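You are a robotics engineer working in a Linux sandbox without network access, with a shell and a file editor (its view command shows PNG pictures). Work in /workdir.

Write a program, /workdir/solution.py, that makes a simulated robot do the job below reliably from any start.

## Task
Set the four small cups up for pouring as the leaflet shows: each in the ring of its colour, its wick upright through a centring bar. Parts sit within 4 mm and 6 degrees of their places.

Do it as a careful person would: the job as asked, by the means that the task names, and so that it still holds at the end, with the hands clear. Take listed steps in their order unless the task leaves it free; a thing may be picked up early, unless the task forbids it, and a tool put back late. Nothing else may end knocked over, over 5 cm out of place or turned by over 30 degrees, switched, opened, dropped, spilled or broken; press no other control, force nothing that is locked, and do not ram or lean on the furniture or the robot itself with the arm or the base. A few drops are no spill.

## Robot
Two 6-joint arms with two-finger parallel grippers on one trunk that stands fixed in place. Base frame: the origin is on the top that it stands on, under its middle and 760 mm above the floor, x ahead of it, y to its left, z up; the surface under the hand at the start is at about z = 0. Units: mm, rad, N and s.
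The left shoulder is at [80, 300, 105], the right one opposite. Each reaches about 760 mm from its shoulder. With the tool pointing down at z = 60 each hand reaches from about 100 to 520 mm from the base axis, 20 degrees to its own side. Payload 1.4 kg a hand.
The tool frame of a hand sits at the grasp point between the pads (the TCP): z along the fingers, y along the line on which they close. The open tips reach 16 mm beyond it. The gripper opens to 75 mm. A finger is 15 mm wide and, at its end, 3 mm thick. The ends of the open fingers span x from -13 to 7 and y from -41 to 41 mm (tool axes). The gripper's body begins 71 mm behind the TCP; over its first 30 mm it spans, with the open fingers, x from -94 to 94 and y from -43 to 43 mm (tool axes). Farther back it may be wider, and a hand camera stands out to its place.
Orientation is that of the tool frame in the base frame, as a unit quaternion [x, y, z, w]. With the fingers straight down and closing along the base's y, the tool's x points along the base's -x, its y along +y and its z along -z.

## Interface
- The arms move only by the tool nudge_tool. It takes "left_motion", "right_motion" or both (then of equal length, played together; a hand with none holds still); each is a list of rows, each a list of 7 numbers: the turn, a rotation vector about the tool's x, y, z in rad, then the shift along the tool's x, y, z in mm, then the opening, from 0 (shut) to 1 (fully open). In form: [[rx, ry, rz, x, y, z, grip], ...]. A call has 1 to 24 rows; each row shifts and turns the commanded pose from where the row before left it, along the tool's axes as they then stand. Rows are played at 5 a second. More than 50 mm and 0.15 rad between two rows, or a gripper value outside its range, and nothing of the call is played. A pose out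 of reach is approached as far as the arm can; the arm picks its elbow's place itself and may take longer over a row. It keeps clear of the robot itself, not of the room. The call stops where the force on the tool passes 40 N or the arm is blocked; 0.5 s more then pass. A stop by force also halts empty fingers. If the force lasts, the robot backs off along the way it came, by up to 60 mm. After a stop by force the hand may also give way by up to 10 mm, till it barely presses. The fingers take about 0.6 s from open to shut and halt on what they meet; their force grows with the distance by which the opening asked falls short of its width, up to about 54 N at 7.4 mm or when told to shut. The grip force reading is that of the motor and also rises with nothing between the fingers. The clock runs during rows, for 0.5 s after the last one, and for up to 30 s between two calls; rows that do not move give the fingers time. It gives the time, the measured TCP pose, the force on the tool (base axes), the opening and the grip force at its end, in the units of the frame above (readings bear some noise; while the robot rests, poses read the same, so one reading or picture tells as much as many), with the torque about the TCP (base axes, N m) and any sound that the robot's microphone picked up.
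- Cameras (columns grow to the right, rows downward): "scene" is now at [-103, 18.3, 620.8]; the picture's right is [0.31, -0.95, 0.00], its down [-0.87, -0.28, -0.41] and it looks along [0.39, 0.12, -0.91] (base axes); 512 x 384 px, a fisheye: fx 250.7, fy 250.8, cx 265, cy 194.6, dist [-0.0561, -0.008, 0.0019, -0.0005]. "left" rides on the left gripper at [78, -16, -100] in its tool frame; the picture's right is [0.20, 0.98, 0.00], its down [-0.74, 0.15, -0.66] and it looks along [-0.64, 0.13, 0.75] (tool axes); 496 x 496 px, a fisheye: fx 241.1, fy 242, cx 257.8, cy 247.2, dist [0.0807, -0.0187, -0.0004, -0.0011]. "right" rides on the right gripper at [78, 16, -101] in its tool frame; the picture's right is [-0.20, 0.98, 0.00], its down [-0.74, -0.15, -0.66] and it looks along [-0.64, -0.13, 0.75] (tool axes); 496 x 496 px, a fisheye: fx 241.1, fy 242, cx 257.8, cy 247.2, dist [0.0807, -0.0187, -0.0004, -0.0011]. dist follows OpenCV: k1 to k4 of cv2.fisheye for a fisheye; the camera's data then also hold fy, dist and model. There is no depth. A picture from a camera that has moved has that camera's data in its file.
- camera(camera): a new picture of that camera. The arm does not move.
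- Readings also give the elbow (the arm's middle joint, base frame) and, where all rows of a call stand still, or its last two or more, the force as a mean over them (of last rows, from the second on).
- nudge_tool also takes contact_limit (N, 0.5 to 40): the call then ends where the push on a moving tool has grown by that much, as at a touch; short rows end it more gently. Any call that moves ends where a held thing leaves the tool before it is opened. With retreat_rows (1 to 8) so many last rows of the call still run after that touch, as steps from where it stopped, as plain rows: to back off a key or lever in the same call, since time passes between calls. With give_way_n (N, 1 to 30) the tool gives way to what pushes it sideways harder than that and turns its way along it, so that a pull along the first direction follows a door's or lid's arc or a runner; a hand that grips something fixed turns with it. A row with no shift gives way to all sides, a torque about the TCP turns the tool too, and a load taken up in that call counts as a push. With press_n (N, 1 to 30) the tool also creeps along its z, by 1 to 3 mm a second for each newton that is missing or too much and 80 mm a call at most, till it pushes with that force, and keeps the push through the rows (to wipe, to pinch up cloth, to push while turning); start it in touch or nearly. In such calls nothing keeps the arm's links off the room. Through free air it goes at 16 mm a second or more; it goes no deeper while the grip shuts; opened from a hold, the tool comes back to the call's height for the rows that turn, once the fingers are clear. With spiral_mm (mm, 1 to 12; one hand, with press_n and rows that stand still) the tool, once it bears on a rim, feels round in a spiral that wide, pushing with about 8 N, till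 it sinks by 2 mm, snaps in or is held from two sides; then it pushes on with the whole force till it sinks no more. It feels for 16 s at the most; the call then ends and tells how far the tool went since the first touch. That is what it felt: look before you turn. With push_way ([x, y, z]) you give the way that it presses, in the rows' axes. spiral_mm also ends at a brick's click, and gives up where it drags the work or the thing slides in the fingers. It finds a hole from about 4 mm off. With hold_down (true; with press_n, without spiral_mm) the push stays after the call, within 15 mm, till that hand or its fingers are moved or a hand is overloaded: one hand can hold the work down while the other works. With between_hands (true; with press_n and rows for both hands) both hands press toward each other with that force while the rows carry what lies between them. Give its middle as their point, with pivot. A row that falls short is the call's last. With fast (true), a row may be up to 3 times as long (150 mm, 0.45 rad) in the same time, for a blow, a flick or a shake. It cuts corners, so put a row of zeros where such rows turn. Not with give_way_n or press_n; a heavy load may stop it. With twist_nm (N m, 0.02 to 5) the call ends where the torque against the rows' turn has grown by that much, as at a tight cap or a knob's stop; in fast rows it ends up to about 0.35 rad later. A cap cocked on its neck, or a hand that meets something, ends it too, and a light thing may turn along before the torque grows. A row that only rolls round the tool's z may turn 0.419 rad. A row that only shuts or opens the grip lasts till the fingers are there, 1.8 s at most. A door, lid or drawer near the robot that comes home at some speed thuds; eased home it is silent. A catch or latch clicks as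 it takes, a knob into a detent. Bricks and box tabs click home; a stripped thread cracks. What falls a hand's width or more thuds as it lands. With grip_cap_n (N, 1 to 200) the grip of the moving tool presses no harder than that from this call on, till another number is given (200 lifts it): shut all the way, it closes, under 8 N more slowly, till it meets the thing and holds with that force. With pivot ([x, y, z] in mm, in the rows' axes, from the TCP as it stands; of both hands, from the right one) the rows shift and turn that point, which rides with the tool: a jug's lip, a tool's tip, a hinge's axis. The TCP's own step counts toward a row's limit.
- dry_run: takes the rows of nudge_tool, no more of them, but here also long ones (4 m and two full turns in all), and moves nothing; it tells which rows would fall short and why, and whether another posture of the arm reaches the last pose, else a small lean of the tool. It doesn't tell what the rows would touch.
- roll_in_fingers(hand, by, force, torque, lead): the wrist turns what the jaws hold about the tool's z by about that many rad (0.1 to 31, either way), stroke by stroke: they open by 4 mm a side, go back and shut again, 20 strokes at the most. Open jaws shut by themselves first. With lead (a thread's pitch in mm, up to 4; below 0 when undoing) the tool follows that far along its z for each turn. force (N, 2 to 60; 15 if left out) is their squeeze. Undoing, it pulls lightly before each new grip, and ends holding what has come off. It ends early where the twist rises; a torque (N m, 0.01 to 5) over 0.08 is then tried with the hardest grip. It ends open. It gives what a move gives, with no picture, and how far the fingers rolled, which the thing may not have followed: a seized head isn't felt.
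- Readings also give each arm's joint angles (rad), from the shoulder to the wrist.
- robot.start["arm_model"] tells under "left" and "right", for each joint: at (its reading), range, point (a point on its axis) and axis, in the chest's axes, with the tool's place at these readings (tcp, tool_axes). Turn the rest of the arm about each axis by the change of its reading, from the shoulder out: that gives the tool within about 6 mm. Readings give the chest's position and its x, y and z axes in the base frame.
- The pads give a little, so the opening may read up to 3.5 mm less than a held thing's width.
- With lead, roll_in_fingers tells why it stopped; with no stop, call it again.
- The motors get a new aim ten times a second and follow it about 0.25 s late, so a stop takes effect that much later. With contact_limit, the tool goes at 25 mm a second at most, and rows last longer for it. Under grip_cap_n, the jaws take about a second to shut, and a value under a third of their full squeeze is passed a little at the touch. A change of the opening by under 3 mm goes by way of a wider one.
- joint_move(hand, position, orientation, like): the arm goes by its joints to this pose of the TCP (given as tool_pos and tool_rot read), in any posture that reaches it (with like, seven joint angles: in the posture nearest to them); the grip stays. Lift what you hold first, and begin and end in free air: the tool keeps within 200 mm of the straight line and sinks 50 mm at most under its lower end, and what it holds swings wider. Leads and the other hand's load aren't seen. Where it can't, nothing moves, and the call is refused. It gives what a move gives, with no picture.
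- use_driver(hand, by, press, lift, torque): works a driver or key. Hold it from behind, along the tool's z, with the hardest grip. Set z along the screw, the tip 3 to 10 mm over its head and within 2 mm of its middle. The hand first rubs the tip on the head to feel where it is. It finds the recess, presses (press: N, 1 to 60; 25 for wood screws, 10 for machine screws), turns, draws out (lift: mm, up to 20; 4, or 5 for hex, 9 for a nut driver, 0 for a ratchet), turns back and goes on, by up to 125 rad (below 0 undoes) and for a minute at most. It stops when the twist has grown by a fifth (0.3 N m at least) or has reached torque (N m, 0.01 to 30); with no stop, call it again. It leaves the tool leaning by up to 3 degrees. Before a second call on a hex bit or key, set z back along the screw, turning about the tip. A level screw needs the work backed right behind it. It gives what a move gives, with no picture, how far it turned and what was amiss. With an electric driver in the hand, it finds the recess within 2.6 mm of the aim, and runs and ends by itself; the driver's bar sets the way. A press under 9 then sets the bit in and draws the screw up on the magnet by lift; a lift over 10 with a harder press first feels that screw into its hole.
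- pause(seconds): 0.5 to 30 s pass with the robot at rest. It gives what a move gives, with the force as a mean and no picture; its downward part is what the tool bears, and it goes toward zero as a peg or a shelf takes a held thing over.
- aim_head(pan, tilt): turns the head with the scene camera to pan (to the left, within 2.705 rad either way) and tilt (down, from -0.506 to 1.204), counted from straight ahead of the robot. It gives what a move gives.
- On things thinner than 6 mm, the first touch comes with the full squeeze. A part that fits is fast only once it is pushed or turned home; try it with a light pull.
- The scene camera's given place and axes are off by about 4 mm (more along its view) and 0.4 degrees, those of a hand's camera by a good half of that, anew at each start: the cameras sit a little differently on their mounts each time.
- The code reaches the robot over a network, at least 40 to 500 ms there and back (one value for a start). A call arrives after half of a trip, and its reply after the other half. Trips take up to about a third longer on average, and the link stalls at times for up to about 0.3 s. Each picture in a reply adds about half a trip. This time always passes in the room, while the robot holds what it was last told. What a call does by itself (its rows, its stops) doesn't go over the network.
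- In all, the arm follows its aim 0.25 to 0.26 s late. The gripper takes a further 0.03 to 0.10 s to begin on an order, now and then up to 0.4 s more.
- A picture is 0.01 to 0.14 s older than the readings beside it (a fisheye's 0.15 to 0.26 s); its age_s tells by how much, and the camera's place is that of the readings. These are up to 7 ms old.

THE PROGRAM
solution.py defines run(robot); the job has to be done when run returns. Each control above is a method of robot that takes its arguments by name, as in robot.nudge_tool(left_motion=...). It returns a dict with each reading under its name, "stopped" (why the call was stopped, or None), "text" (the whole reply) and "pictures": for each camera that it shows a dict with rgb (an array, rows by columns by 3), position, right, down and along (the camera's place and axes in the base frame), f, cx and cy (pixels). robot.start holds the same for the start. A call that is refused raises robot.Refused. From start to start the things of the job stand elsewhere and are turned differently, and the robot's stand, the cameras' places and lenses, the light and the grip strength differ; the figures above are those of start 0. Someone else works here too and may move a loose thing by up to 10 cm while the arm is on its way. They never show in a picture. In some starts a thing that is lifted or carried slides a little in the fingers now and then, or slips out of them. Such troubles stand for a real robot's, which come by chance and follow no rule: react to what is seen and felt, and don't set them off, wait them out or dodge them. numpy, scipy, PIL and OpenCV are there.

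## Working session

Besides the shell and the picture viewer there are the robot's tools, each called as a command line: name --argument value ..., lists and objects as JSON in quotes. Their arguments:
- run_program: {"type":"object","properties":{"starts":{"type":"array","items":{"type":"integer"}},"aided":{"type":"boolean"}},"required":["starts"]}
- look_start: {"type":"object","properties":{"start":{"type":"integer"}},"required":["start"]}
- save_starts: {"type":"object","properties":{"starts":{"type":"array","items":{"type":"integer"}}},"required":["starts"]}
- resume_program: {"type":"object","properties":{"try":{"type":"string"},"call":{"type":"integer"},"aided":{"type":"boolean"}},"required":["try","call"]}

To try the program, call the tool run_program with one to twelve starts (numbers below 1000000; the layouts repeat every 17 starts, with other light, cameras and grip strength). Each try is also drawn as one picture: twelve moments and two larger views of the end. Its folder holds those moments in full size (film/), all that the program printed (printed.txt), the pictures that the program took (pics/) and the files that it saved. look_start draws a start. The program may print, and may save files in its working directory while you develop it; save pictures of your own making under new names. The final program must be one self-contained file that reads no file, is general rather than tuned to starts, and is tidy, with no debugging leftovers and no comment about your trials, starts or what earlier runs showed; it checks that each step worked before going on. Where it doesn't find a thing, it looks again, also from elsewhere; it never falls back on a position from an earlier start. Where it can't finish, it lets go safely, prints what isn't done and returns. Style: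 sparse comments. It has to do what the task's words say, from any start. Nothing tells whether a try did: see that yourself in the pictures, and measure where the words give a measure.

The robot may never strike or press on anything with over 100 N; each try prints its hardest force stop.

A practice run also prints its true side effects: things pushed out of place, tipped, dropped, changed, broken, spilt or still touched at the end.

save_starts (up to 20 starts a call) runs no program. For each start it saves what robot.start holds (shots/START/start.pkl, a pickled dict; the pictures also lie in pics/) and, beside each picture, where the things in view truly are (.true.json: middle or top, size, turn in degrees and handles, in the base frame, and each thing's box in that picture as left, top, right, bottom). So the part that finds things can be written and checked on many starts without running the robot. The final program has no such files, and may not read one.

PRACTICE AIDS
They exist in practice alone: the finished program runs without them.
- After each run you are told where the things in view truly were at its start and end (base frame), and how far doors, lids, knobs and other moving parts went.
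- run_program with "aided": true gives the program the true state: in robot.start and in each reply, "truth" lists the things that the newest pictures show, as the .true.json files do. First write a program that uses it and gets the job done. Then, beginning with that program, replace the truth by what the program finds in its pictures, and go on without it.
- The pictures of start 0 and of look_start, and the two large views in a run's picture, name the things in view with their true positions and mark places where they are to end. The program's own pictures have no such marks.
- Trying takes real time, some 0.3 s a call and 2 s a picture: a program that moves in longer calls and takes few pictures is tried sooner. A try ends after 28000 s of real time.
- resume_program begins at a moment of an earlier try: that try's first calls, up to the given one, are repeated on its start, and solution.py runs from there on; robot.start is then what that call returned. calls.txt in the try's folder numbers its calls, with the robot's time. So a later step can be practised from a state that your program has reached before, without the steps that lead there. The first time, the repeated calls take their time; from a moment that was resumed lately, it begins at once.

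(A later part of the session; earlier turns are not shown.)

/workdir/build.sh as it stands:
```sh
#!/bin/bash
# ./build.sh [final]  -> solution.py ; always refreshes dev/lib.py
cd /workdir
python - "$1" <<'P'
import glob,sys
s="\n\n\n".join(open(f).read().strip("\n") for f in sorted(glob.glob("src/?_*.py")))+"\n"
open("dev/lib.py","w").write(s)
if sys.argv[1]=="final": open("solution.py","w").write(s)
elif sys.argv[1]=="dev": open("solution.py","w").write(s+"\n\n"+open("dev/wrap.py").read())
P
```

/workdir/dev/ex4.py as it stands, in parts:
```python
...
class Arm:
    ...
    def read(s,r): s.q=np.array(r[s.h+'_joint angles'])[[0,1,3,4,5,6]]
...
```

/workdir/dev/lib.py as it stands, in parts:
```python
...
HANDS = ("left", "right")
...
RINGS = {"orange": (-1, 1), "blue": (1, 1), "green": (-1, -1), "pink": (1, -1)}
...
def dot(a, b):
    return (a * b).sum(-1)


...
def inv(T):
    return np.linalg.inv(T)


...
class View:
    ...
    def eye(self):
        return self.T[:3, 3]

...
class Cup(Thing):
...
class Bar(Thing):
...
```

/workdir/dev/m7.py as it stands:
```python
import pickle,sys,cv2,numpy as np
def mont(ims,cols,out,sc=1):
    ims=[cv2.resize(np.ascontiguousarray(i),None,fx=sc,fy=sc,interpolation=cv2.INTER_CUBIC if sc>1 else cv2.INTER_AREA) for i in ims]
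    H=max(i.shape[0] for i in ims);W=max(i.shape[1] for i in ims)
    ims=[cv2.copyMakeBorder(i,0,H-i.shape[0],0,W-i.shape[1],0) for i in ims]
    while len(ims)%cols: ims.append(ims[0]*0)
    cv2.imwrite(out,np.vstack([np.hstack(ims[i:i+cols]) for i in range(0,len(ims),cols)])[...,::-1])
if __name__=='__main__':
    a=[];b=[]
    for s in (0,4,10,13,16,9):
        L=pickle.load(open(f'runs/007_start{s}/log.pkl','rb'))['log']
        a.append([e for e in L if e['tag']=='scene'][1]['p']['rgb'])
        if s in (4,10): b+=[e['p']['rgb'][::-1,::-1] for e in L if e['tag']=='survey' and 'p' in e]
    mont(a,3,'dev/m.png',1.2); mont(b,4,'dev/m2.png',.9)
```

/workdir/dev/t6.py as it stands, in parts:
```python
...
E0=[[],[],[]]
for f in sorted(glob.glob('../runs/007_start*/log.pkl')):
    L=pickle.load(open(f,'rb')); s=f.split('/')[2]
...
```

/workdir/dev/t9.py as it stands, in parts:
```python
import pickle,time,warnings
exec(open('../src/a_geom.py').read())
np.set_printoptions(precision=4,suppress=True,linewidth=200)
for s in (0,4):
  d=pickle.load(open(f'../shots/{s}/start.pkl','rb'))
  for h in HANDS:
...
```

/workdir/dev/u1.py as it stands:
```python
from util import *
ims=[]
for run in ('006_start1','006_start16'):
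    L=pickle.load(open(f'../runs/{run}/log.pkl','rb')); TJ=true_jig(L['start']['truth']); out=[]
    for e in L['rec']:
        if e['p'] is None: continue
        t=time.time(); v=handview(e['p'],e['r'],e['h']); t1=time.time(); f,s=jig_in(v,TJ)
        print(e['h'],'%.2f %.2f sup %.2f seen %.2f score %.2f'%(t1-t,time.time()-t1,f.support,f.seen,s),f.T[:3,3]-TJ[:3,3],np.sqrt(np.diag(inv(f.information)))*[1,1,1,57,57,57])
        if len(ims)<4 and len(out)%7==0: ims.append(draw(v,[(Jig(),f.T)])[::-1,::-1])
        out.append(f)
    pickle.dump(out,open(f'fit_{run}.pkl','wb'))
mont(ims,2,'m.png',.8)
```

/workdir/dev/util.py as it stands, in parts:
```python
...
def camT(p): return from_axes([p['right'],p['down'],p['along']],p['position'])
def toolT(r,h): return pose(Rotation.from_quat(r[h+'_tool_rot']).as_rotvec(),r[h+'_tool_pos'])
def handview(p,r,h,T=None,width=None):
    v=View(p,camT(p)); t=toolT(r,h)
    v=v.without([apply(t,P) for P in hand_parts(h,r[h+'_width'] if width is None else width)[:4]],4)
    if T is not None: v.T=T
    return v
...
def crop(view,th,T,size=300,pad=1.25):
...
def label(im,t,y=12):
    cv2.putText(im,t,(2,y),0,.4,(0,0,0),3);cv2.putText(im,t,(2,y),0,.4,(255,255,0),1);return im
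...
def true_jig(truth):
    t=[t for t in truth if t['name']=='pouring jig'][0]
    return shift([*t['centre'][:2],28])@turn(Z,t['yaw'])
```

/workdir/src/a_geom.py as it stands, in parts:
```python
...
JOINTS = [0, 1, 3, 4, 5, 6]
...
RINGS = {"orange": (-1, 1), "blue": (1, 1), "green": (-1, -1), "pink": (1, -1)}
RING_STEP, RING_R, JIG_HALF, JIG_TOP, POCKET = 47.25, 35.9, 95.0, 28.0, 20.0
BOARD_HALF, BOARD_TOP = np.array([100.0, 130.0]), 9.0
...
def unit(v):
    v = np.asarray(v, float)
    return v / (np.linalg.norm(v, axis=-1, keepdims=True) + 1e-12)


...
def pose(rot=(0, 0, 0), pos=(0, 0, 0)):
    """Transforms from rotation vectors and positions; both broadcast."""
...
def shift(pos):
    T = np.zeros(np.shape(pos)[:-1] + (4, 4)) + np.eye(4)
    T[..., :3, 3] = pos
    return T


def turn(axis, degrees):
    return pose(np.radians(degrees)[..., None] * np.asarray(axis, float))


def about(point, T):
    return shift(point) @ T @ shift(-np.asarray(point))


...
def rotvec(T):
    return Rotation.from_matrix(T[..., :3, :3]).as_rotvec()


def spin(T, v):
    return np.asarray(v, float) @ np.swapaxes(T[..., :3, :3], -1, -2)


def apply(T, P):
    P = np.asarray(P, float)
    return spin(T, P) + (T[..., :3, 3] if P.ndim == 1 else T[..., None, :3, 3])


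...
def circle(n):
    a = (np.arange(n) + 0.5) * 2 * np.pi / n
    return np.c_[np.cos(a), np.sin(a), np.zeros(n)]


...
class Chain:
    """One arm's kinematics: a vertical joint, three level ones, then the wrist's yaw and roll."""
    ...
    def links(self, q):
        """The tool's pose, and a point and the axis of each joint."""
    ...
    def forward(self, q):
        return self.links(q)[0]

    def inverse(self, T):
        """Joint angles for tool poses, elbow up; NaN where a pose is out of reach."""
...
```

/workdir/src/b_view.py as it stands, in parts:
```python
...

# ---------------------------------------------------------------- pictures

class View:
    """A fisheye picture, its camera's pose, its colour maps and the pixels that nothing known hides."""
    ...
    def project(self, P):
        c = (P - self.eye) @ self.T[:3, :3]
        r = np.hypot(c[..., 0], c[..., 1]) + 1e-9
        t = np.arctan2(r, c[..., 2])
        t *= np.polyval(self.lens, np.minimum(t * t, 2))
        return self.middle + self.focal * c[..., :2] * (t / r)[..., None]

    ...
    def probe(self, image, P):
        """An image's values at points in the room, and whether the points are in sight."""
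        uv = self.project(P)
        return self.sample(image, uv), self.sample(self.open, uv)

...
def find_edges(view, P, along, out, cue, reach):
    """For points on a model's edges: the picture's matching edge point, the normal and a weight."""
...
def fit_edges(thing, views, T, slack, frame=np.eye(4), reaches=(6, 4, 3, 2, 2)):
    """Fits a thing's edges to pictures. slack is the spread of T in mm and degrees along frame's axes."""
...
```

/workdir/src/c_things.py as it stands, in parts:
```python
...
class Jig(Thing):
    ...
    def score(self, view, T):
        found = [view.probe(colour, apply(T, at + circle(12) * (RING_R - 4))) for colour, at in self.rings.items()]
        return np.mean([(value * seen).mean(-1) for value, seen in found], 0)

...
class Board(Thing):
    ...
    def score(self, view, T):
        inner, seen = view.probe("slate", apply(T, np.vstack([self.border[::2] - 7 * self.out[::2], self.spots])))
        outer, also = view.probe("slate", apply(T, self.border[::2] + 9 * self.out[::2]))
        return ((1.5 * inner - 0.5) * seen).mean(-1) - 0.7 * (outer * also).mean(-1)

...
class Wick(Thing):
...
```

View /workdir/dev/m.png

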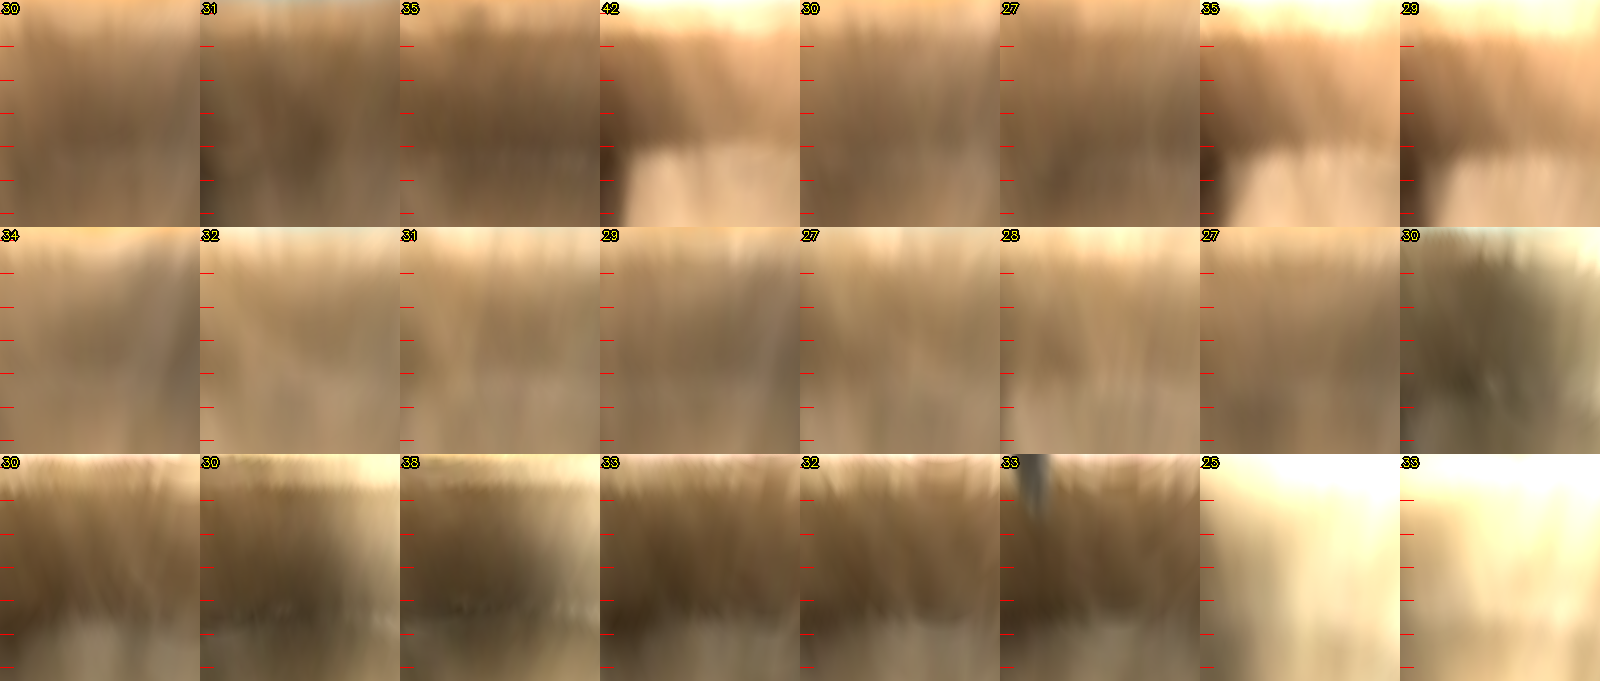

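```bash
cd /workdir/dev; cat > u3.py <<'E'
from util import *
MOUNT={'left':pose([-0.5993,-0.488,1.3041],[78.24,-16.32,-100.3]),'right':pose([-0.5143,-0.6332,1.69],[78.05,16.24,-100.29])}
ims=[]
for s in (0,10,13,4,6,7):
    L=pickle.load(open(f'../runs/007_start{s}/log.pkl','rb'))['log']
    E=[e for e in L if 'p' in e and e['tag'].startswith('servo')]
    for e in (E[3],E[1]):
        h=e['h']; v=View(e['p'],MOUNT[h]); w=e['r'][h+'_width']
        for k in (-1,1):
            c=v.project(np.array([7,k*w/2,8.])); S=7;size=300
            M=np.array([[S,0,size/2-S*c[0]],[0,S,size/2-S*c[1]]])
            im=cv2.warpAffine(np.uint8(255*(e['p']['rgb']/255.)**.7),M,(size,size),flags=cv2.INTER_CUBIC)
            for P,col in (([(7,k*w/2,z) for z in range(-20,17,2)],(255,0,0)),([(7,k*(w/2+np.interp(-z,[-16,14],[3,7])),z) for z in range(-20,17,2)],(0,255,0)),([(np.interp(-z,[-16,-6,36],[-3,-13,-47]),k*w/2,z) for z in range(-20,17,2)],(0,100,255))):
                for u in v.project(np.array(P,float)): cv2.circle(im,tuple(np.int32((u-c)*S+size/2)),1,col,-1)
            ims.append(label(np.ascontiguousarray(im[::-1,::-1]),f'{s} {h} w{w} k{k}'))
mont(ims,6,'m.png',1)
E
python u3.py
```

```text
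(no output)
```

View /workdir/dev/m.png

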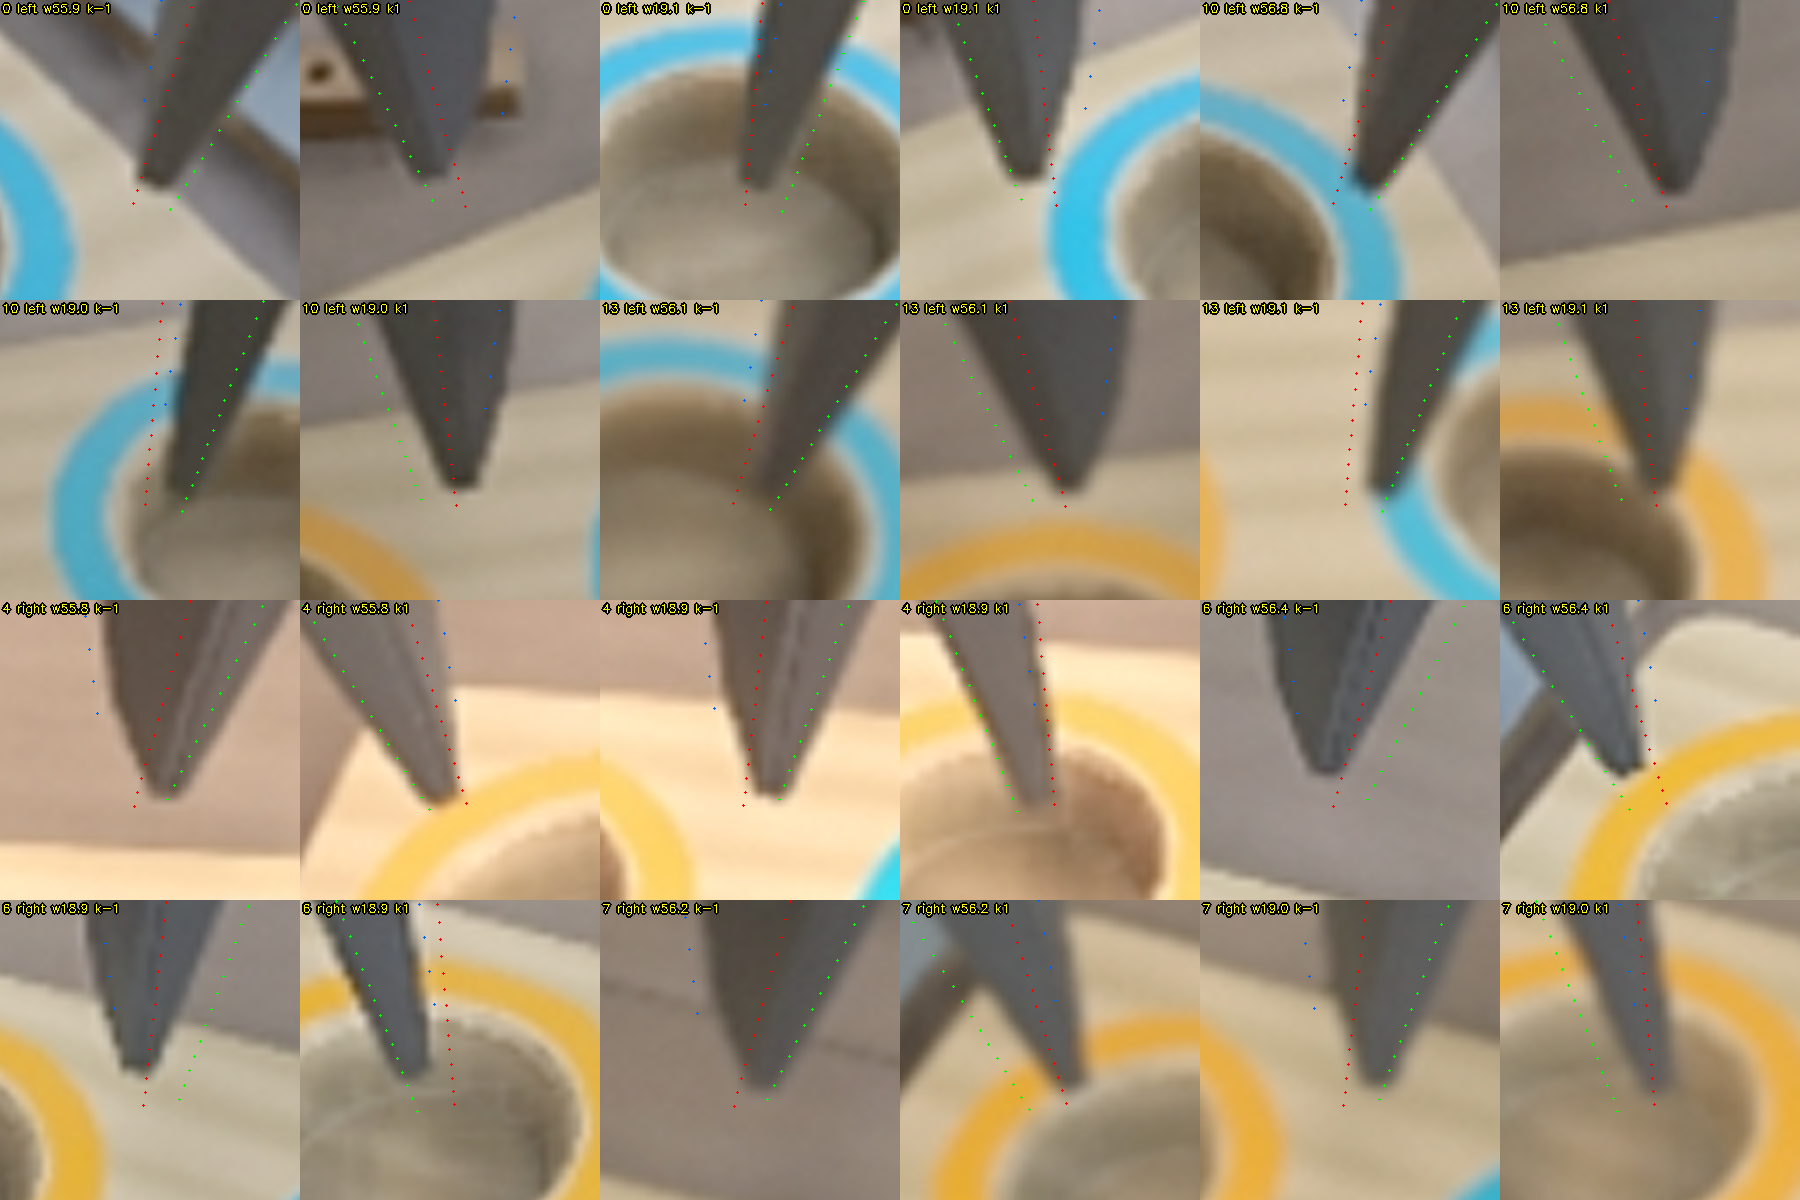

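```bash
cd /workdir; cat >> src/c_things.py <<'E'


class Fingers(Thing):
    """The outer edges and ends of the open fingers, by which a camera's place on its hand is found."""
    middle = np.zeros(3)
    edge = np.linspace([5.4, 40.2, 13], [7, 44.3, -12], 12)
    end = np.array([[5.0, 38.7, 16]])

    def edges(self, eye):
        along = unit(self.edge[-1] - self.edge[0])
        return [group for k in (1, -1) for group in (
            (self.edge * [1, k, 1], along * [1, k, 1], k * Y, "shade", 1.0),
            (self.end * [1, k, 1], Y, Z, "shade", 4.0))]
E
./build.sh; cd dev; cat > u4.py <<'E'
from util import *
sets={}
for s in range(17):
    st=pickle.load(open(f'../shots/{s}/start.pkl','rb'))
    for h in HANDS: sets[s,h]=[(st['pictures'][h],st)]
for f in glob.glob('../runs/007_start*/log.pkl'):
    s=int(f.split('start')[1].split('/')[0]);L=pickle.load(open(f,'rb'))['log']
    for e in L:
        if 'p' in e and e['tag']=='survey': sets[s,e['h']].append((e['p'],e['r']))
for h in HANDS:
    M=np.array([inv(toolT(r,h))@camT(p) for (s,hh),v in sets.items() if hh==h for p,r in v])
    print(h,M[:,:3,3].mean(0),np.round(rotvec(M).mean(0),4).tolist(),M[:,:3,3].std(0),rotvec(M).std(0)*1e3)
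    M=np.array([(inv(toolT(v[0][1],h))@camT(v[0][0])) for (s,hh),v in sets.items() if hh==h]); print(' start only',M[:,:3,3].mean(0),M[:,:3,3].std(0))
MOUNT={'left':pose([-0.5993,-0.488,1.3041],[78.2,-16.2,-100.3]),'right':pose([-0.5143,-0.6332,1.69],[78.2,16.2,-100.3])}
F=Fingers(); V={k:[View(p,MOUNT[k[1]]) for p,r in v] for k,v in sets.items()}
R={h:[] for h in HANDS};res=[];ims=[]
for k,vs in V.items():
    f=fit_edges(F,vs,np.eye(4),np.array([2,2,2,.01,.01,.01]),reaches=(9,6,4,3,2,2)); R[k[1]].append(f.T[:3,3])
    single=[fit_edges(F,[v],f.T,np.array([2,2,2,.01,.01,.01]),reaches=(3,2,2)).T[:3,3] for v in vs]
    print(k,f.T[:3,3],'%.2f'%f.support,np.std(single,0))
    for v in vs:
        row=[]
        for P,al,out,cue,w in F.edges(v.eye):
            P=apply(f.T,P);out=np.broadcast_to(out,P.shape)
            uv,n,s,seen=find_edges(v,P,np.broadcast_to(al,P.shape),out,cue,2.5);u0=v.project(P)
            row.append(np.where(s>.3,dot(uv-u0,n)/(dot(v.project(P+out*.1)-u0,n)*10),np.nan))
        res.append(np.hstack(row if k[1]=='left' else row[2:]+row[:2]))
for h in HANDS: print(h,np.mean(R[h],0),np.std(R[h],0))
print(np.nanmedian(res,0).reshape(2,-1))
E
python u4.py
```

```text
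left [  78.23  -16.22 -100.3 ] [-0.5991, -0.4881, 1.3039] [0.25 0.24 0.17] [1.33 1.2  1.27]
 start only [  78.24  -16.32 -100.3 ] [0.18 0.26 0.11]
right [  78.15   16.25 -100.28] [-0.5147, -0.633, 1.6901] [0.45 0.47 0.19] [1.18 1.17 1.19]
 start only [  78.05   16.24 -100.29] [0.47 0.35 0.13]
(0, 'left') [ 2.76  0.43 -3.67] 0.74 [0.06 0.04 0.04]
(0, 'right') [ 0.54 -0.55 -1.3 ] 0.73 [0.15 0.07 0.31]
(1, 'left') [3.18 0.94 1.47] 0.73 [0. 0. 0.]
(1, 'right') [0.25 0.26 0.74] 0.73 [0. 0. 0.]
(2, 'left') [-1.26 -0.22  3.02] 0.73 [0. 0. 0.]
(2, 'right') [ 1.09  2.25 -1.95] 0.59 [0. 0. 0.]
(3, 'left') [-0.6   1.02  2.04] 0.77 [0.06 0.05 0.1 ]
(3, 'right') [0.83 1.92 0.28] 0.36 [0.07 0.08 0.02]
(4, 'left') [1.98 1.57 1.35] 0.45 [0.1  0.08 0.06]
(4, 'right') [ 3.76  0.05 -2.77] 0.74 [0.16 0.05 0.26]
(5, 'left') [ 0.54 -1.03  0.43] 0.68 [0. 0. 0.]
(5, 'right') [ 0.12 -0.04  2.16] 0.68 [0. 0. 0.]
(6, 'left') [ 1.62 -1.16 -1.58] 0.78 [0.11 0.06 0.1 ]
(6, 'right') [-0.56  1.29 -0.66] 0.82 [0.05 0.03 0.04]
(7, 'left') [ 0.87 -0.   -2.02] 0.77 [0.04 0.05 0.05]
(7, 'right') [ 0.06 -1.9   1.56] 0.80 [0.03 0.05 0.11]
(8, 'left') [-2.19 -0.84  2.42] 0.76 [0. 0. 0.]
(8, 'right') [-0.77  0.    0.35] 0.76 [0. 0. 0.]
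(9, 'left') [ 2.15 -0.5  -0.09] 0.78 [0.09 0.02 0.17]
(9, 'right') [ 1.81 -0.54 -2.88] 0.79 [0.06 0.03 0.11]
(10, 'left') [-0.38 -1.1   1.33] 0.69 [0.11 0.09 0.11]
(10, 'right') [-2.02 -1.9   2.59] 0.75 [0.15 0.05 0.34]
(11, 'left') [-0.15 -0.21 -0.04] 0.77 [0.11 0.07 0.16]
(11, 'right') [-1.17 -2.14 -2.46] 0.43 [0.1  0.11 0.25]
(12, 'left') [-0.71 -3.04  0.51] 0.75 [0. 0. 0.]
(12, 'right') [ 1.    0.17 -1.15] 0.72 [0. 0. 0.]
(13, 'left') [ 0.46 -1.23  0.51] 0.77 [0.03 0.03 0.04]
(13, 'right') [ 0.81 -0.39 -1.81] 0.74 [0.22 0.07 0.44]
(14, 'left') [-1.64 -0.45 -2.19] 0.78 [0.04 0.03 0.16]
(14, 'right') [ 0.94 -1.6  -0.4 ] 0.74 [0.22 0.08 0.32]
(15, 'left') [ 3.23  0.35 -1.76] 0.71 [0.22 0.09 0.36]
(15, 'right') [-0.56 -1.5   0.13] 0.81 [0.06 0.04 0.07]
(16, 'left') [0.18 0.26 0.16] 0.75 [0.11 0.09 0.18]
(16, 'right') [ 2.64  0.39 -1.33] 0.68 [0.11 0.13 0.27]
left [ 0.59 -0.31  0.11] [1.62 1.05 1.77]
right [ 0.52 -0.25 -0.52] [1.36 1.26 1.62]
[[ 0.75  0.61  0.52  0.35  0.21  0.09 -0.02 -0.16 -0.32 -0.43 -0.55 -0.6  -0.07]
 [ 0.33  0.28  0.23  0.14  0.09  0.04 -0.01 -0.07 -0.13 -0.17 -0.23 -0.26  0.02]]
```

```bash
cd /workdir/dev; cat > u5.py <<'E'
from util import *
sets={}
for s in range(17):
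    st=pickle.load(open(f'../shots/{s}/start.pkl','rb'))
    for h in HANDS: sets[s,h]=[(st['pictures'][h],st)]
for f in glob.glob('../runs/007_start*/log.pkl'):
    s=int(f.split('start')[1].split('/')[0]);L=pickle.load(open(f,'rb'))['log']
    for e in L:
        if 'p' in e and e['tag']=='survey': sets[s,e['h']].append((e['p'],e['r']))
MOUNT={'left':pose([-0.5991,-0.4881,1.3039],[78.2,-16.2,-100.3]),'right':pose([-0.5147,-0.633,1.6901],[78.2,16.2,-100.3])}
F=Fingers(); V={k:[View(p,MOUNT[k[1]]) for p,r in v[:3]] for k,v in sets.items()}
def setp(p): F.edge=np.linspace([p[0],p[1],13],[p[2],p[3],-12],12); F.end=np.array([[p[4],p[5],16]])
p=np.array([5.9,40.6,7,43.9,5.5,39])
for it in range(4):
    setp(p);R=[];M=[];S=[]
    for k,vs in V.items():
        f=fit_edges(F,vs,np.eye(4),np.array([2,2,2,.01,.01,.01]),reaches=(10,10,8,6,4,3,2,2)); R.append(f.T[:3,3]);S.append(f.support)
        v=vs[-1];M.append((v,[find_edges(v,apply(f.T,P),np.broadcast_to(al,P.shape),np.broadcast_to(out,P.shape),cue,2.5) for P,al,out,cue,w in F.edges(v.eye)]))
    R=np.array(R);print(p,R.mean(0),R.std(0),np.sort(S)[:5],np.mean(S))
    def res(x):
        setp(np.r_[x[:5],p[5]]);t=x[5:].reshape(-1,3);r=[t.ravel()/1.5*.3]
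        for (v,m),tt in zip(M,t):
            for (P,al,out,cue,w),(uv,n,s,seen) in zip(F.edges(v.eye),m): r.append(dot(v.project(P+tt)-uv,n)*np.sqrt(s*w))
        return np.hstack(r)
    x=least_squares(res,np.r_[p[:5],R.ravel()],loss='soft_l1',f_scale=.3).x;p[:5]=x[:5]
print({k:np.round(r,1).tolist() for k,r in zip(V,R) if k[0] in(1,16)})
E
python u5.py
```

```text
[ 5.9 40.6  7.  43.9  5.5 39. ] [ 0.44 -0.24 -0.64] [1.72 1.23 1.83] [0.4  0.42 0.62 0.71 0.74] 0.8053800385374368
[ 8.05 38.86  8.09 43.25  5.43 39.  ] [ 0.18 -0.3   0.01] [1.66 1.29 1.83] [0.42 0.55 0.61 0.68 0.71] 0.801614783895916
[ 8.41 38.58  8.37 43.15  5.63 39.  ] [ 0.16 -0.32 -0.21] [1.64 1.31 1.87] [0.43 0.61 0.69 0.7  0.71] 0.80364019060998
[ 8.43 38.57  8.36 43.17  5.65 39.  ] [ 0.16 -0.32 -0.22] [1.65 1.3  1.84] [0.42 0.61 0.7  0.7  0.7 ] 0.802426647296136
{(1, 'left'): [2.7, 0.5, 1.2], (1, 'right'): [-0.3, 0.7, 0.6], (16, 'left'): [-0.4, -0.2, 0.1], (16, 'right'): [2.1, 0.9, -1.4]}
```

```bash
cd /workdir; python - <<'E'
p='src/c_things.py';s=open(p).read()
s=s.replace("np.linspace([5.4, 40.2, 13], [7, 44.3, -12], 12)","np.linspace([8.4, 38.6, 13], [8.4, 43.2, -12], 12)").replace("[[5.0, 38.7, 16]]","[[5.6, 39.0, 16]]")
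open(p,'w').write(s)
p='src/a_geom.py';s=open(p).read()
s=s.replace("47.25, 35.9, 95.0, 28.0, 20.0","47.3, 36.0, 95.0, 28.0, 21.0")
open(p,'w').write(s)
E
./build.sh; cd dev; python u1.py >/dev/null; cat > u6.py <<'E'
from util import *
MOUNT={'left':pose([-0.5991,-0.4881,1.3039],[78.2,-16.2,-100.3]),'right':pose([-0.5147,-0.633,1.6901],[78.2,16.2,-100.3])}
for run in ('006_start1','006_start16'):
    L=pickle.load(open(f'../runs/{run}/log.pkl','rb')); F=iter(pickle.load(open(f'fit_{run}.pkl','rb'))); TJ=true_jig(L['start']['truth'])
    D={h:[] for h in HANDS};K={h:Chain(L['start'],h) for h in HANDS};st={h:np.zeros(6) for h in HANDS};qp={};V={h:[] for h in HANDS}
    for e in L['rec']:
        h=e['h'];q=np.array(e['r'][h+'_joint angles'])[JOINTS]
        if h in qp: st[h]=np.clip(st[h]+(q-qp[h])/.004,-1,1)
        qp[h]=q
        if e['p'] is None: continue
        f=next(F); T=toolT(e['r'],h)
        D[h].append((q,st[h],K[h].inverse(e['cmd'])-q,inv(camT(e['p']))@f.T,inv(K[h].forward(q))@T)); V[h].append(View(e['p'],MOUNT[h]))
    for h in HANDS:
        q,s,e,M,dT=map(np.array,zip(*D[h]));k=K[h]
        ff=fit_edges(Fingers(),V[h][:5],np.eye(4),np.array([2,2,2,.01,.01,.01]),reaches=(10,10,8,6,4,3,2,2)); mount=inv(ff.T)@MOUNT[h]
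        print(run,h,'fingers',ff.T[:3,3],'%.2f'%ff.support,'fk-read',dT[:,:3,3].mean(0),dT[:,:3,3].std(0),rotvec(dT).std(0)*1e3)
        T,pts,ax=k.links(q); com=apply(T,[-30,0,-110.])
        lever=dot(np.cross(com[:,None]-pts,-Z),ax)/400
        def model(x,use):
            C=k.forward(q+x[:6]+use[0]*x[6:12]*s+use[1]*x[12:18]*lever+use[2]*x[18:24]*e*40)@about([0,0,10.],pose(x[24:27],x[27:30]*use[3]))@mount
            J=shift([*x[30:32],0])@TJ@pose(x[32]*Z); P=C@M
            return np.c_[P[:,:3,3]-J[:3,3],rotvec(P@inv(J))*150]
        pr=np.r_[[.04]*6,[.006]*6,[.015]*6,[.006]*6,[.005]*3,[2]*3,.5,.5,.006]
        for use in ((0,0,0,0),(1,0,0,0),(1,1,0,0),(0,1,1,0),(1,1,1,0),(1,1,1,1)):
            x=least_squares(lambda x:np.r_[model(x,use).ravel()/.5,x/pr],np.zeros(33),x_scale=pr).x
            print(use,'rms',np.sqrt((model(x,use)**2).mean(0)))
            if use[:3]==(1,1,1): print('    off',x[:6]*1e3,'bl',x[6:12]*1e3,'sag',x[12:18]*1e3,'e',x[18:24]*1e3,'mrot',x[24:27]*1e3,x[27:30])
E
python u6.py
```

```text
006_start1 left fingers [2.43 0.61 2.12] 0.81 fk-read [ 0.16  0.04 -0.25] [0.28 0.21 0.28] [1.05 1.31 1.07]
(0, 0, 0, 0) rms [1.69 2.07 1.22 1.2  1.35 1.76]
(1, 0, 0, 0) rms [1.09 1.15 0.86 0.71 0.84 0.74]
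(1, 1, 0, 0) rms [1.01 1.04 0.83 0.61 0.76 0.76]
(0, 1, 1, 0) rms [0.87 0.98 0.61 0.56 0.65 0.68]
(1, 1, 1, 0) rms [0.81 0.9  0.63 0.53 0.65 0.61]
    off [ -9.29  31.35 -14.37  38.2   46.66  47.14] bl [-2.24 -0.19  1.81  0.7   1.11 -3.19] sag [ -0.   -19.98  16.47  25.28   3.4    6.33] e [ -5.79  -2.74  -2.83  -6.36 -11.18  -6.89] mrot [-1.02 -5.76  9.83] [-0.  0. -0.]
(1, 1, 1, 1) rms [0.81 0.84 0.58 0.43 0.6  0.63]
    off [-11.58  44.17  -5.96  32.61  44.56  33.49] bl [-2.65 -0.32  1.86  0.79  1.68 -2.63] sag [  0.   -26.07   8.05  11.54  -8.6    5.27] e [ -4.35  -2.59  -2.89  -6.28 -11.32  -7.52] mrot [-1.67 -8.03 -0.21] [ 0.03 -1.14 -3.34]
006_start1 right fingers [-0.41  0.62  0.68] 0.79 fk-read [ 0.    0.25 -0.1 ] [0.2  0.25 0.32] [1.17 1.33 1.09]
(0, 0, 0, 0) rms [1.6  1.68 0.93 0.9  1.   1.52]
(1, 0, 0, 0) rms [1.15 1.31 0.81 0.61 0.45 0.78]
(1, 1, 0, 0) rms [0.78 1.01 0.77 0.44 0.47 0.74]
(0, 1, 1, 0) rms [0.83 0.98 0.66 0.47 0.36 0.62]
(1, 1, 1, 0) rms [0.76 0.97 0.67 0.45 0.35 0.53]
    off [ 5.35 -7.1   1.49  0.92 13.19 14.93] bl [-4.14 -0.69 -0.3  -0.19 -0.89  1.9 ] sag [ 0.    5.96  6.06 53.43 10.3  -0.44] e [  0.63  -0.96  -1.25  -4.75  -6.48 -12.43] mrot [ 0.38  0.15 -6.27] [-0.  0. -0.]
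(1, 1, 1, 1) rms [0.73 0.95 0.65 0.44 0.34 0.54]
    off [ 4.19 -8.73 17.44 -8.41 12.84  5.37] bl [-4.02 -0.78 -0.63 -0.4  -1.13  1.89] sag [ 0.    6.42 -1.08 42.75 -3.34 -1.29] e [  0.12  -0.99  -1.11  -4.53  -6.01 -12.22] mrot [ 0.22 -0.1  -0.15] [-0.56  0.86 -2.33]
006_start16 left fingers [-0.47 -0.25  0.26] 0.87 fk-read [-0.07 -0.21 -0.26] [0.24 0.23 0.29] [1.06 1.24 0.98]
(0, 0, 0, 0) rms [0.81 1.13 1.06 0.56 0.78 1.11]
(1, 0, 0, 0) rms [0.63 0.71 0.86 0.43 0.55 0.64]
(1, 1, 0, 0) rms [0.59 0.62 0.84 0.41 0.58 0.64]
(0, 1, 1, 0) rms [0.48 0.66 0.62 0.34 0.46 0.6 ]
(1, 1, 1, 0) rms [0.45 0.6  0.61 0.34 0.46 0.6 ]
    off [ -2.69  15.63  -4.12   8.83 -11.66 -87.36] bl [-1.54 -0.49  0.41 -0.09 -1.43 -1.42] sag [ 0.   -3.93  0.58 15.96  8.86 -0.72] e [-5.56 -3.24 -2.21 -3.17 -3.85 -4.17] mrot [ 2.55 -3.78 13.36] [ 0. -0.  0.]
(1, 1, 1, 1) rms [0.43 0.58 0.56 0.31 0.37 0.61]
    off [  -4.85   23.96    1.32    5.96  -13.28 -103.08] bl [-1.45 -0.42  0.44  0.4  -1.1  -1.71] sag [-0.   -8.64 -6.69 11.06  3.32 -0.2 ] e [-5.73 -3.08 -2.23 -3.38 -3.88 -3.98] mrot [ 1.69 -5.37  1.98] [ 0.22 -1.34 -1.7 ]
006_start16 right fingers [ 2.02  0.79 -1.33] 0.76 fk-read [-0.04  0.11 -0.22] [0.31 0.23 0.21] [1.13 1.57 1.08]
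(0, 0, 0, 0) rms [1.32 1.42 0.65 0.68 0.68 1.19]
(1, 0, 0, 0) rms [0.85 1.26 0.63 0.58 0.48 0.53]
(1, 1, 0, 0) rms [0.75 0.81 0.56 0.46 0.44 0.52]
(0, 1, 1, 0) rms [0.78 0.65 0.56 0.44 0.41 0.46]
(1, 1, 1, 0) rms [0.7  0.64 0.54 0.46 0.39 0.43]
    off [ -1.55 -28.36  26.54  -5.87  -6.49  30.52] bl [-2.11 -1.19 -0.57 -0.26 -1.05 -2.08] sag [ -0.    16.01 -10.27  62.61   8.07   0.09] e [-2.18  0.99 -0.07 -1.92 -4.61 -6.65] mrot [-5.04 -3.11 -8.25] [-0. -0.  0.]
(1, 1, 1, 1) rms [0.66 0.62 0.47 0.47 0.38 0.44]
    off [ -5.72 -23.96  36.63 -15.61  -9.09  17.47] bl [-2.16 -1.51 -0.85 -0.45 -1.47 -1.81] sag [ -0.    13.41 -12.52  50.78   2.46  -0.35] e [-2.55  1.22  0.18 -1.81 -3.9  -6.36] mrot [-3.99 -3.21 -0.17] [-0.31  1.63 -2.86]
```

```bash
cd /workdir/dev; cat > u7.py <<'E'
from util import *
flat=lambda T:T
out=[]
for run in ('006_start1','006_start16'):
    L=pickle.load(open(f'../runs/{run}/log.pkl','rb')); F=pickle.load(open(f'fit_{run}.pkl','rb'));TJ=true_jig(L['start']['truth'])
    truth={tuple(t['centre']):t for t in L['start']['truth']}
    for k,t in truth.items():
        if t['tilt']!=0: continue
        c=np.array(t['centre']);rows=[]
        for e,f in zip([e for e in L['rec'] if e['p'] is not None],F):
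            if f.seen<.85: continue
            v=handview(e['p'],e['r'],e['h']); v.T=TJ@inv(f.T)@v.T
            if np.linalg.norm(c-v.eye)>400 or v.probe('pale',c[None])[1][0]<1: continue
            if 'cup' in t['name']:
                th=Cup(max(RINGS,key=lambda col:Cup(col).score(v,shift(c-31*Z)[None])[0]));T0=shift([*c[:2],t['foot_top_z'][0]])
            elif 'waxed' in t['name']: th=Wick();T0=shift([*c[:2],9])
            elif 'centring' in t['name']: th=Bar();T0=shift([*c[:2],t['foot_top_z'][0]])@turn(Z,t['yaw'])
            else: continue
            g=fit_edges(th,[v],T0,np.array([5,5,.05,.05,.05,5]))
            if g.seen>.8 and g.support>.4: rows.append([np.hypot(*(g.T-TJ)[:2,3]),g.support])
        if rows: rows=np.array(rows);d=np.hypot(*(c-TJ[:3,3])[:2]);print(run,t['name'],'%.1f'%d,len(rows),'diff %.2f sd %.2f sup %.2f'%(np.median(rows[:,0])-d,rows[:,0].std(),rows[:,1].mean()))
E
python u7.py
```

```text
006_start1 small casting cup 184.0 8 diff 0.95 sd 0.24 sup 0.46
006_start1 short waxed wick 316.8 1 diff 0.05 sd 0.00 sup 0.56
006_start1 wick centring bar 205.1 8 diff -0.58 sd 0.36 sup 0.54
006_start1 small casting cup 287.0 2 diff 2.37 sd 0.08 sup 0.52
006_start1 short waxed wick 313.2 2 diff 1.48 sd 0.51 sup 0.44
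006_start1 wick centring bar 215.3 15 diff 0.18 sd 0.38 sup 0.68
006_start1 small casting cup 226.0 14 diff 3.55 sd 0.43 sup 0.50
006_start1 short waxed wick 321.0 5 diff 1.87 sd 0.59 sup 0.66
006_start1 short waxed wick 339.3 1 diff 2.54 sd 0.00 sup 0.55
006_start16 short waxed wick 330.1 3 diff 2.37 sd 0.29 sup 0.76
006_start16 short waxed wick 334.4 2 diff 2.44 sd 0.51 sup 0.75
006_start16 small casting cup 286.6 5 diff 2.13 sd 0.94 sup 0.55
006_start16 wick centring bar 283.8 2 diff 1.31 sd 0.46 sup 0.62
006_start16 wick centring bar 315.8 3 diff 1.60 sd 0.31 sup 0.56
```

```bash
cd /workdir; sed -i 's/47.3, 36.0, 95.0, 28.0, 21.0/47.0, 35.8, 95.0, 28.0, 21.0/' src/a_geom.py; ./build.sh; cd dev; python u1.py >/dev/null; cat > u8.py <<'E'
from util import *
R={};ims=[]
for run in ('006_start1','006_start16'):
    L=pickle.load(open(f'../runs/{run}/log.pkl','rb')); F=pickle.load(open(f'fit_{run}.pkl','rb'));TJ=true_jig(L['start']['truth'])
    truth={tuple(t['centre']):t for t in L['start']['truth']}
    for k,t in truth.items():
        if t['tilt']!=0: continue
        c=np.array(t['centre']);n=0
        for e,f in zip([e for e in L['rec'] if e['p'] is not None],F):
            if f.seen<.7: continue
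            v=handview(e['p'],e['r'],e['h']); v.T=TJ@inv(f.T)@v.T
            if np.linalg.norm(c-v.eye)>330 or v.probe('pale',c[None])[1][0]<1: continue
            if 'cup' in t['name']:
                th=Cup(max(RINGS,key=lambda col:Cup(col).score(v,shift(c-31*Z)[None])[0]));T0=shift([*c[:2],t['foot_top_z'][0]])
            elif 'waxed' in t['name']: th=Wick();T0=shift([*c[:2],9])
            elif 'centring' in t['name']: th=Bar();T0=shift([*c[:2],t['foot_top_z'][0]])@turn(Z,t['yaw'])
            else: continue
            g=fit_edges(th,[v],T0,np.array([5,5,.05,.05,.05,5]))
            if g.seen<.8: continue
            if n%5==0: ims.append(label(crop(v,th,g.T),'%.2f'%g.support))
            n+=1
            for i,(P,al,out,cue,w) in enumerate(th.edges(apply(inv(g.T),v.eye))):
                if not len(P): continue
                al,out=(spin(g.T,np.broadcast_to(x,P.shape)) for x in (al,out));Pw=apply(g.T,P)
                uv,nn,s,seen=find_edges(v,Pw,al,out,cue,3);d=dot(uv-v.project(Pw),nn)*np.linalg.norm(Pw-v.eye,axis=1)/242
                for p,dd,ss in zip(P,d,s):
                    key=(type(th).__name__,i,)+((int(p[2]>28),) if i==3 else (round(p[2]),abs(p[1])==8) if i==0 and 'centring' in t['name'] else ())
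                    if ss>.25: R.setdefault(key,[]).append(dd)
for k in sorted(R): print(k,len(R[k]),np.percentile(R[k],[16,50,84]))
mont(ims[:24],6,'m.png')
E
python u8.py
```

```text
('Bar', 0, 0, np.False_) 5 [-1.65 -0.99 -0.44]
('Bar', 0, 0, np.True_) 152 [-3.96 -0.77 -0.51]
('Bar', 0, 2, np.True_) 12 [-3.92 -2.4  -0.4 ]
('Bar', 0, 3, np.False_) 65 [-0.85  0.44  2.08]
('Bar', 0, 3, np.True_) 96 [-2.84 -0.28  0.45]
('Bar', 0, 4, np.True_) 26 [-0.54 -0.19  0.14]
('Bar', 0, 7, np.True_) 25 [-0.98  0.05  0.2 ]
('Bar', 0, 10, np.True_) 26 [-2.29 -0.89  0.51]
('Bar', 0, 11, np.False_) 63 [-0.64 -0.44 -0.21]
('Bar', 0, 11, np.True_) 286 [-0.34 -0.08  0.06]
('Bar', 1) 341 [-0.12  0.04  0.26]
('Bar', 2) 182 [-0.24 -0.    0.1 ]
('Cup', 0) 184 [-1.89 -1.06 -0.36]
('Cup', 1) 233 [-0.65 -0.09  0.38]
('Cup', 2) 480 [-0.59  0.47  1.61]
('Cup', 3, 0) 148 [-0.25  0.18  1.18]
('Cup', 3, 1) 86 [-0.32  1.09  2.15]
```

View /workdir/dev/m.png

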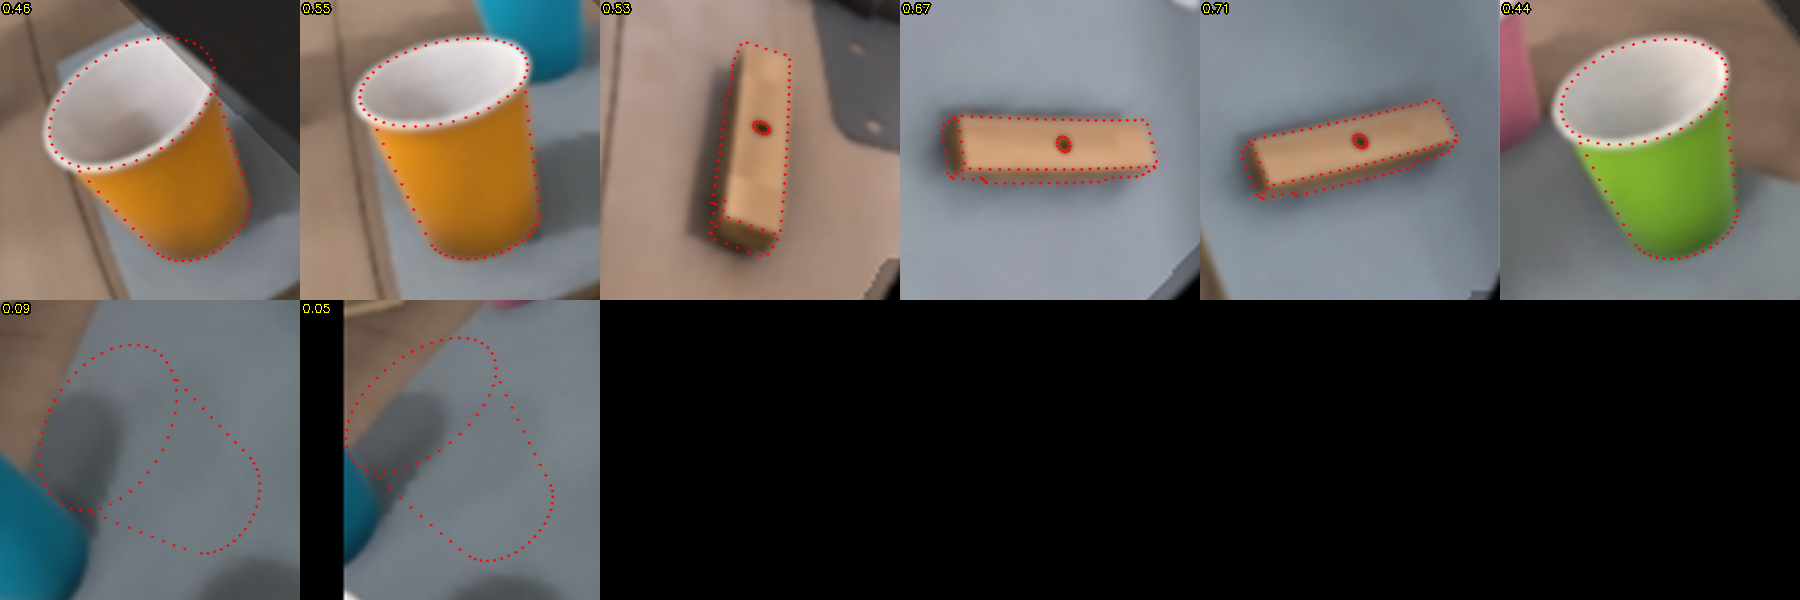

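```bash
cd /workdir/dev; cat > u9.py <<'E'
from util import *
from scipy.optimize import minimize
D=[]
for run in ('006_start1','006_start16'):
    L=pickle.load(open(f'../runs/{run}/log.pkl','rb')); F=pickle.load(open(f'fit_{run}.pkl','rb'));TJ=true_jig(L['start']['truth'])
    for e,f in zip([e for e in L['rec'] if e['p'] is not None],F):
        if f.seen<.7: continue
        v=handview(e['p'],e['r'],e['h']); v.T=TJ@inv(f.T)@v.T
        for t in L['start']['truth']:
            if t['tilt']!=0 or 'cup' not in t['name'] or 'board' in t['name']: continue
            c=np.array(t['centre'])
            if np.linalg.norm(c-v.eye)>360: continue
            th=Cup(max(RINGS,key=lambda col:Cup(col).score(v,shift(c-31*Z)[None])[0]));T0=shift([*c[:2],t['foot_top_z'][0]])
            g=fit_edges(th,[v],T0,np.array([5,5,.05,.05,.05,5]))
            if g.seen>.7 and g.support>.35: D.append((v,th,g.T))
print(len(D))
def setp(p):
    lib.CUP_FOOT,lib.CUP_MOUTH,lib.CUP_BEAD,lib.CUP_H=p;Cup.taper=(p[1]-p[0])/p[3]
def cost(p):
    setp(p); return -np.mean([fit_edges(th,[v],T,np.array([3,3,.3,.05,.05,5]),reaches=(3,2,2)).support for v,th,T in D[::2]])
r=minimize(cost,[21.5,29,1.5,62],method='Nelder-Mead',options=dict(initial_simplex=np.array([21.5,29,1.5,62])+np.vstack([np.zeros(4),np.eye(4)*.6]),maxfev=70));print(r.x,r.fun)
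setp(r.x)
mont([crop(v,th,fit_edges(th,[v],T,np.array([3,3,.3,.05,.05,5]),reaches=(3,2,2)).T) for v,th,T in D[::3]][:12],6,'m.png')
E
python u9.py
```

```text
25
[21.56 29.16  1.73 62.51] -0.7085032592400372
```

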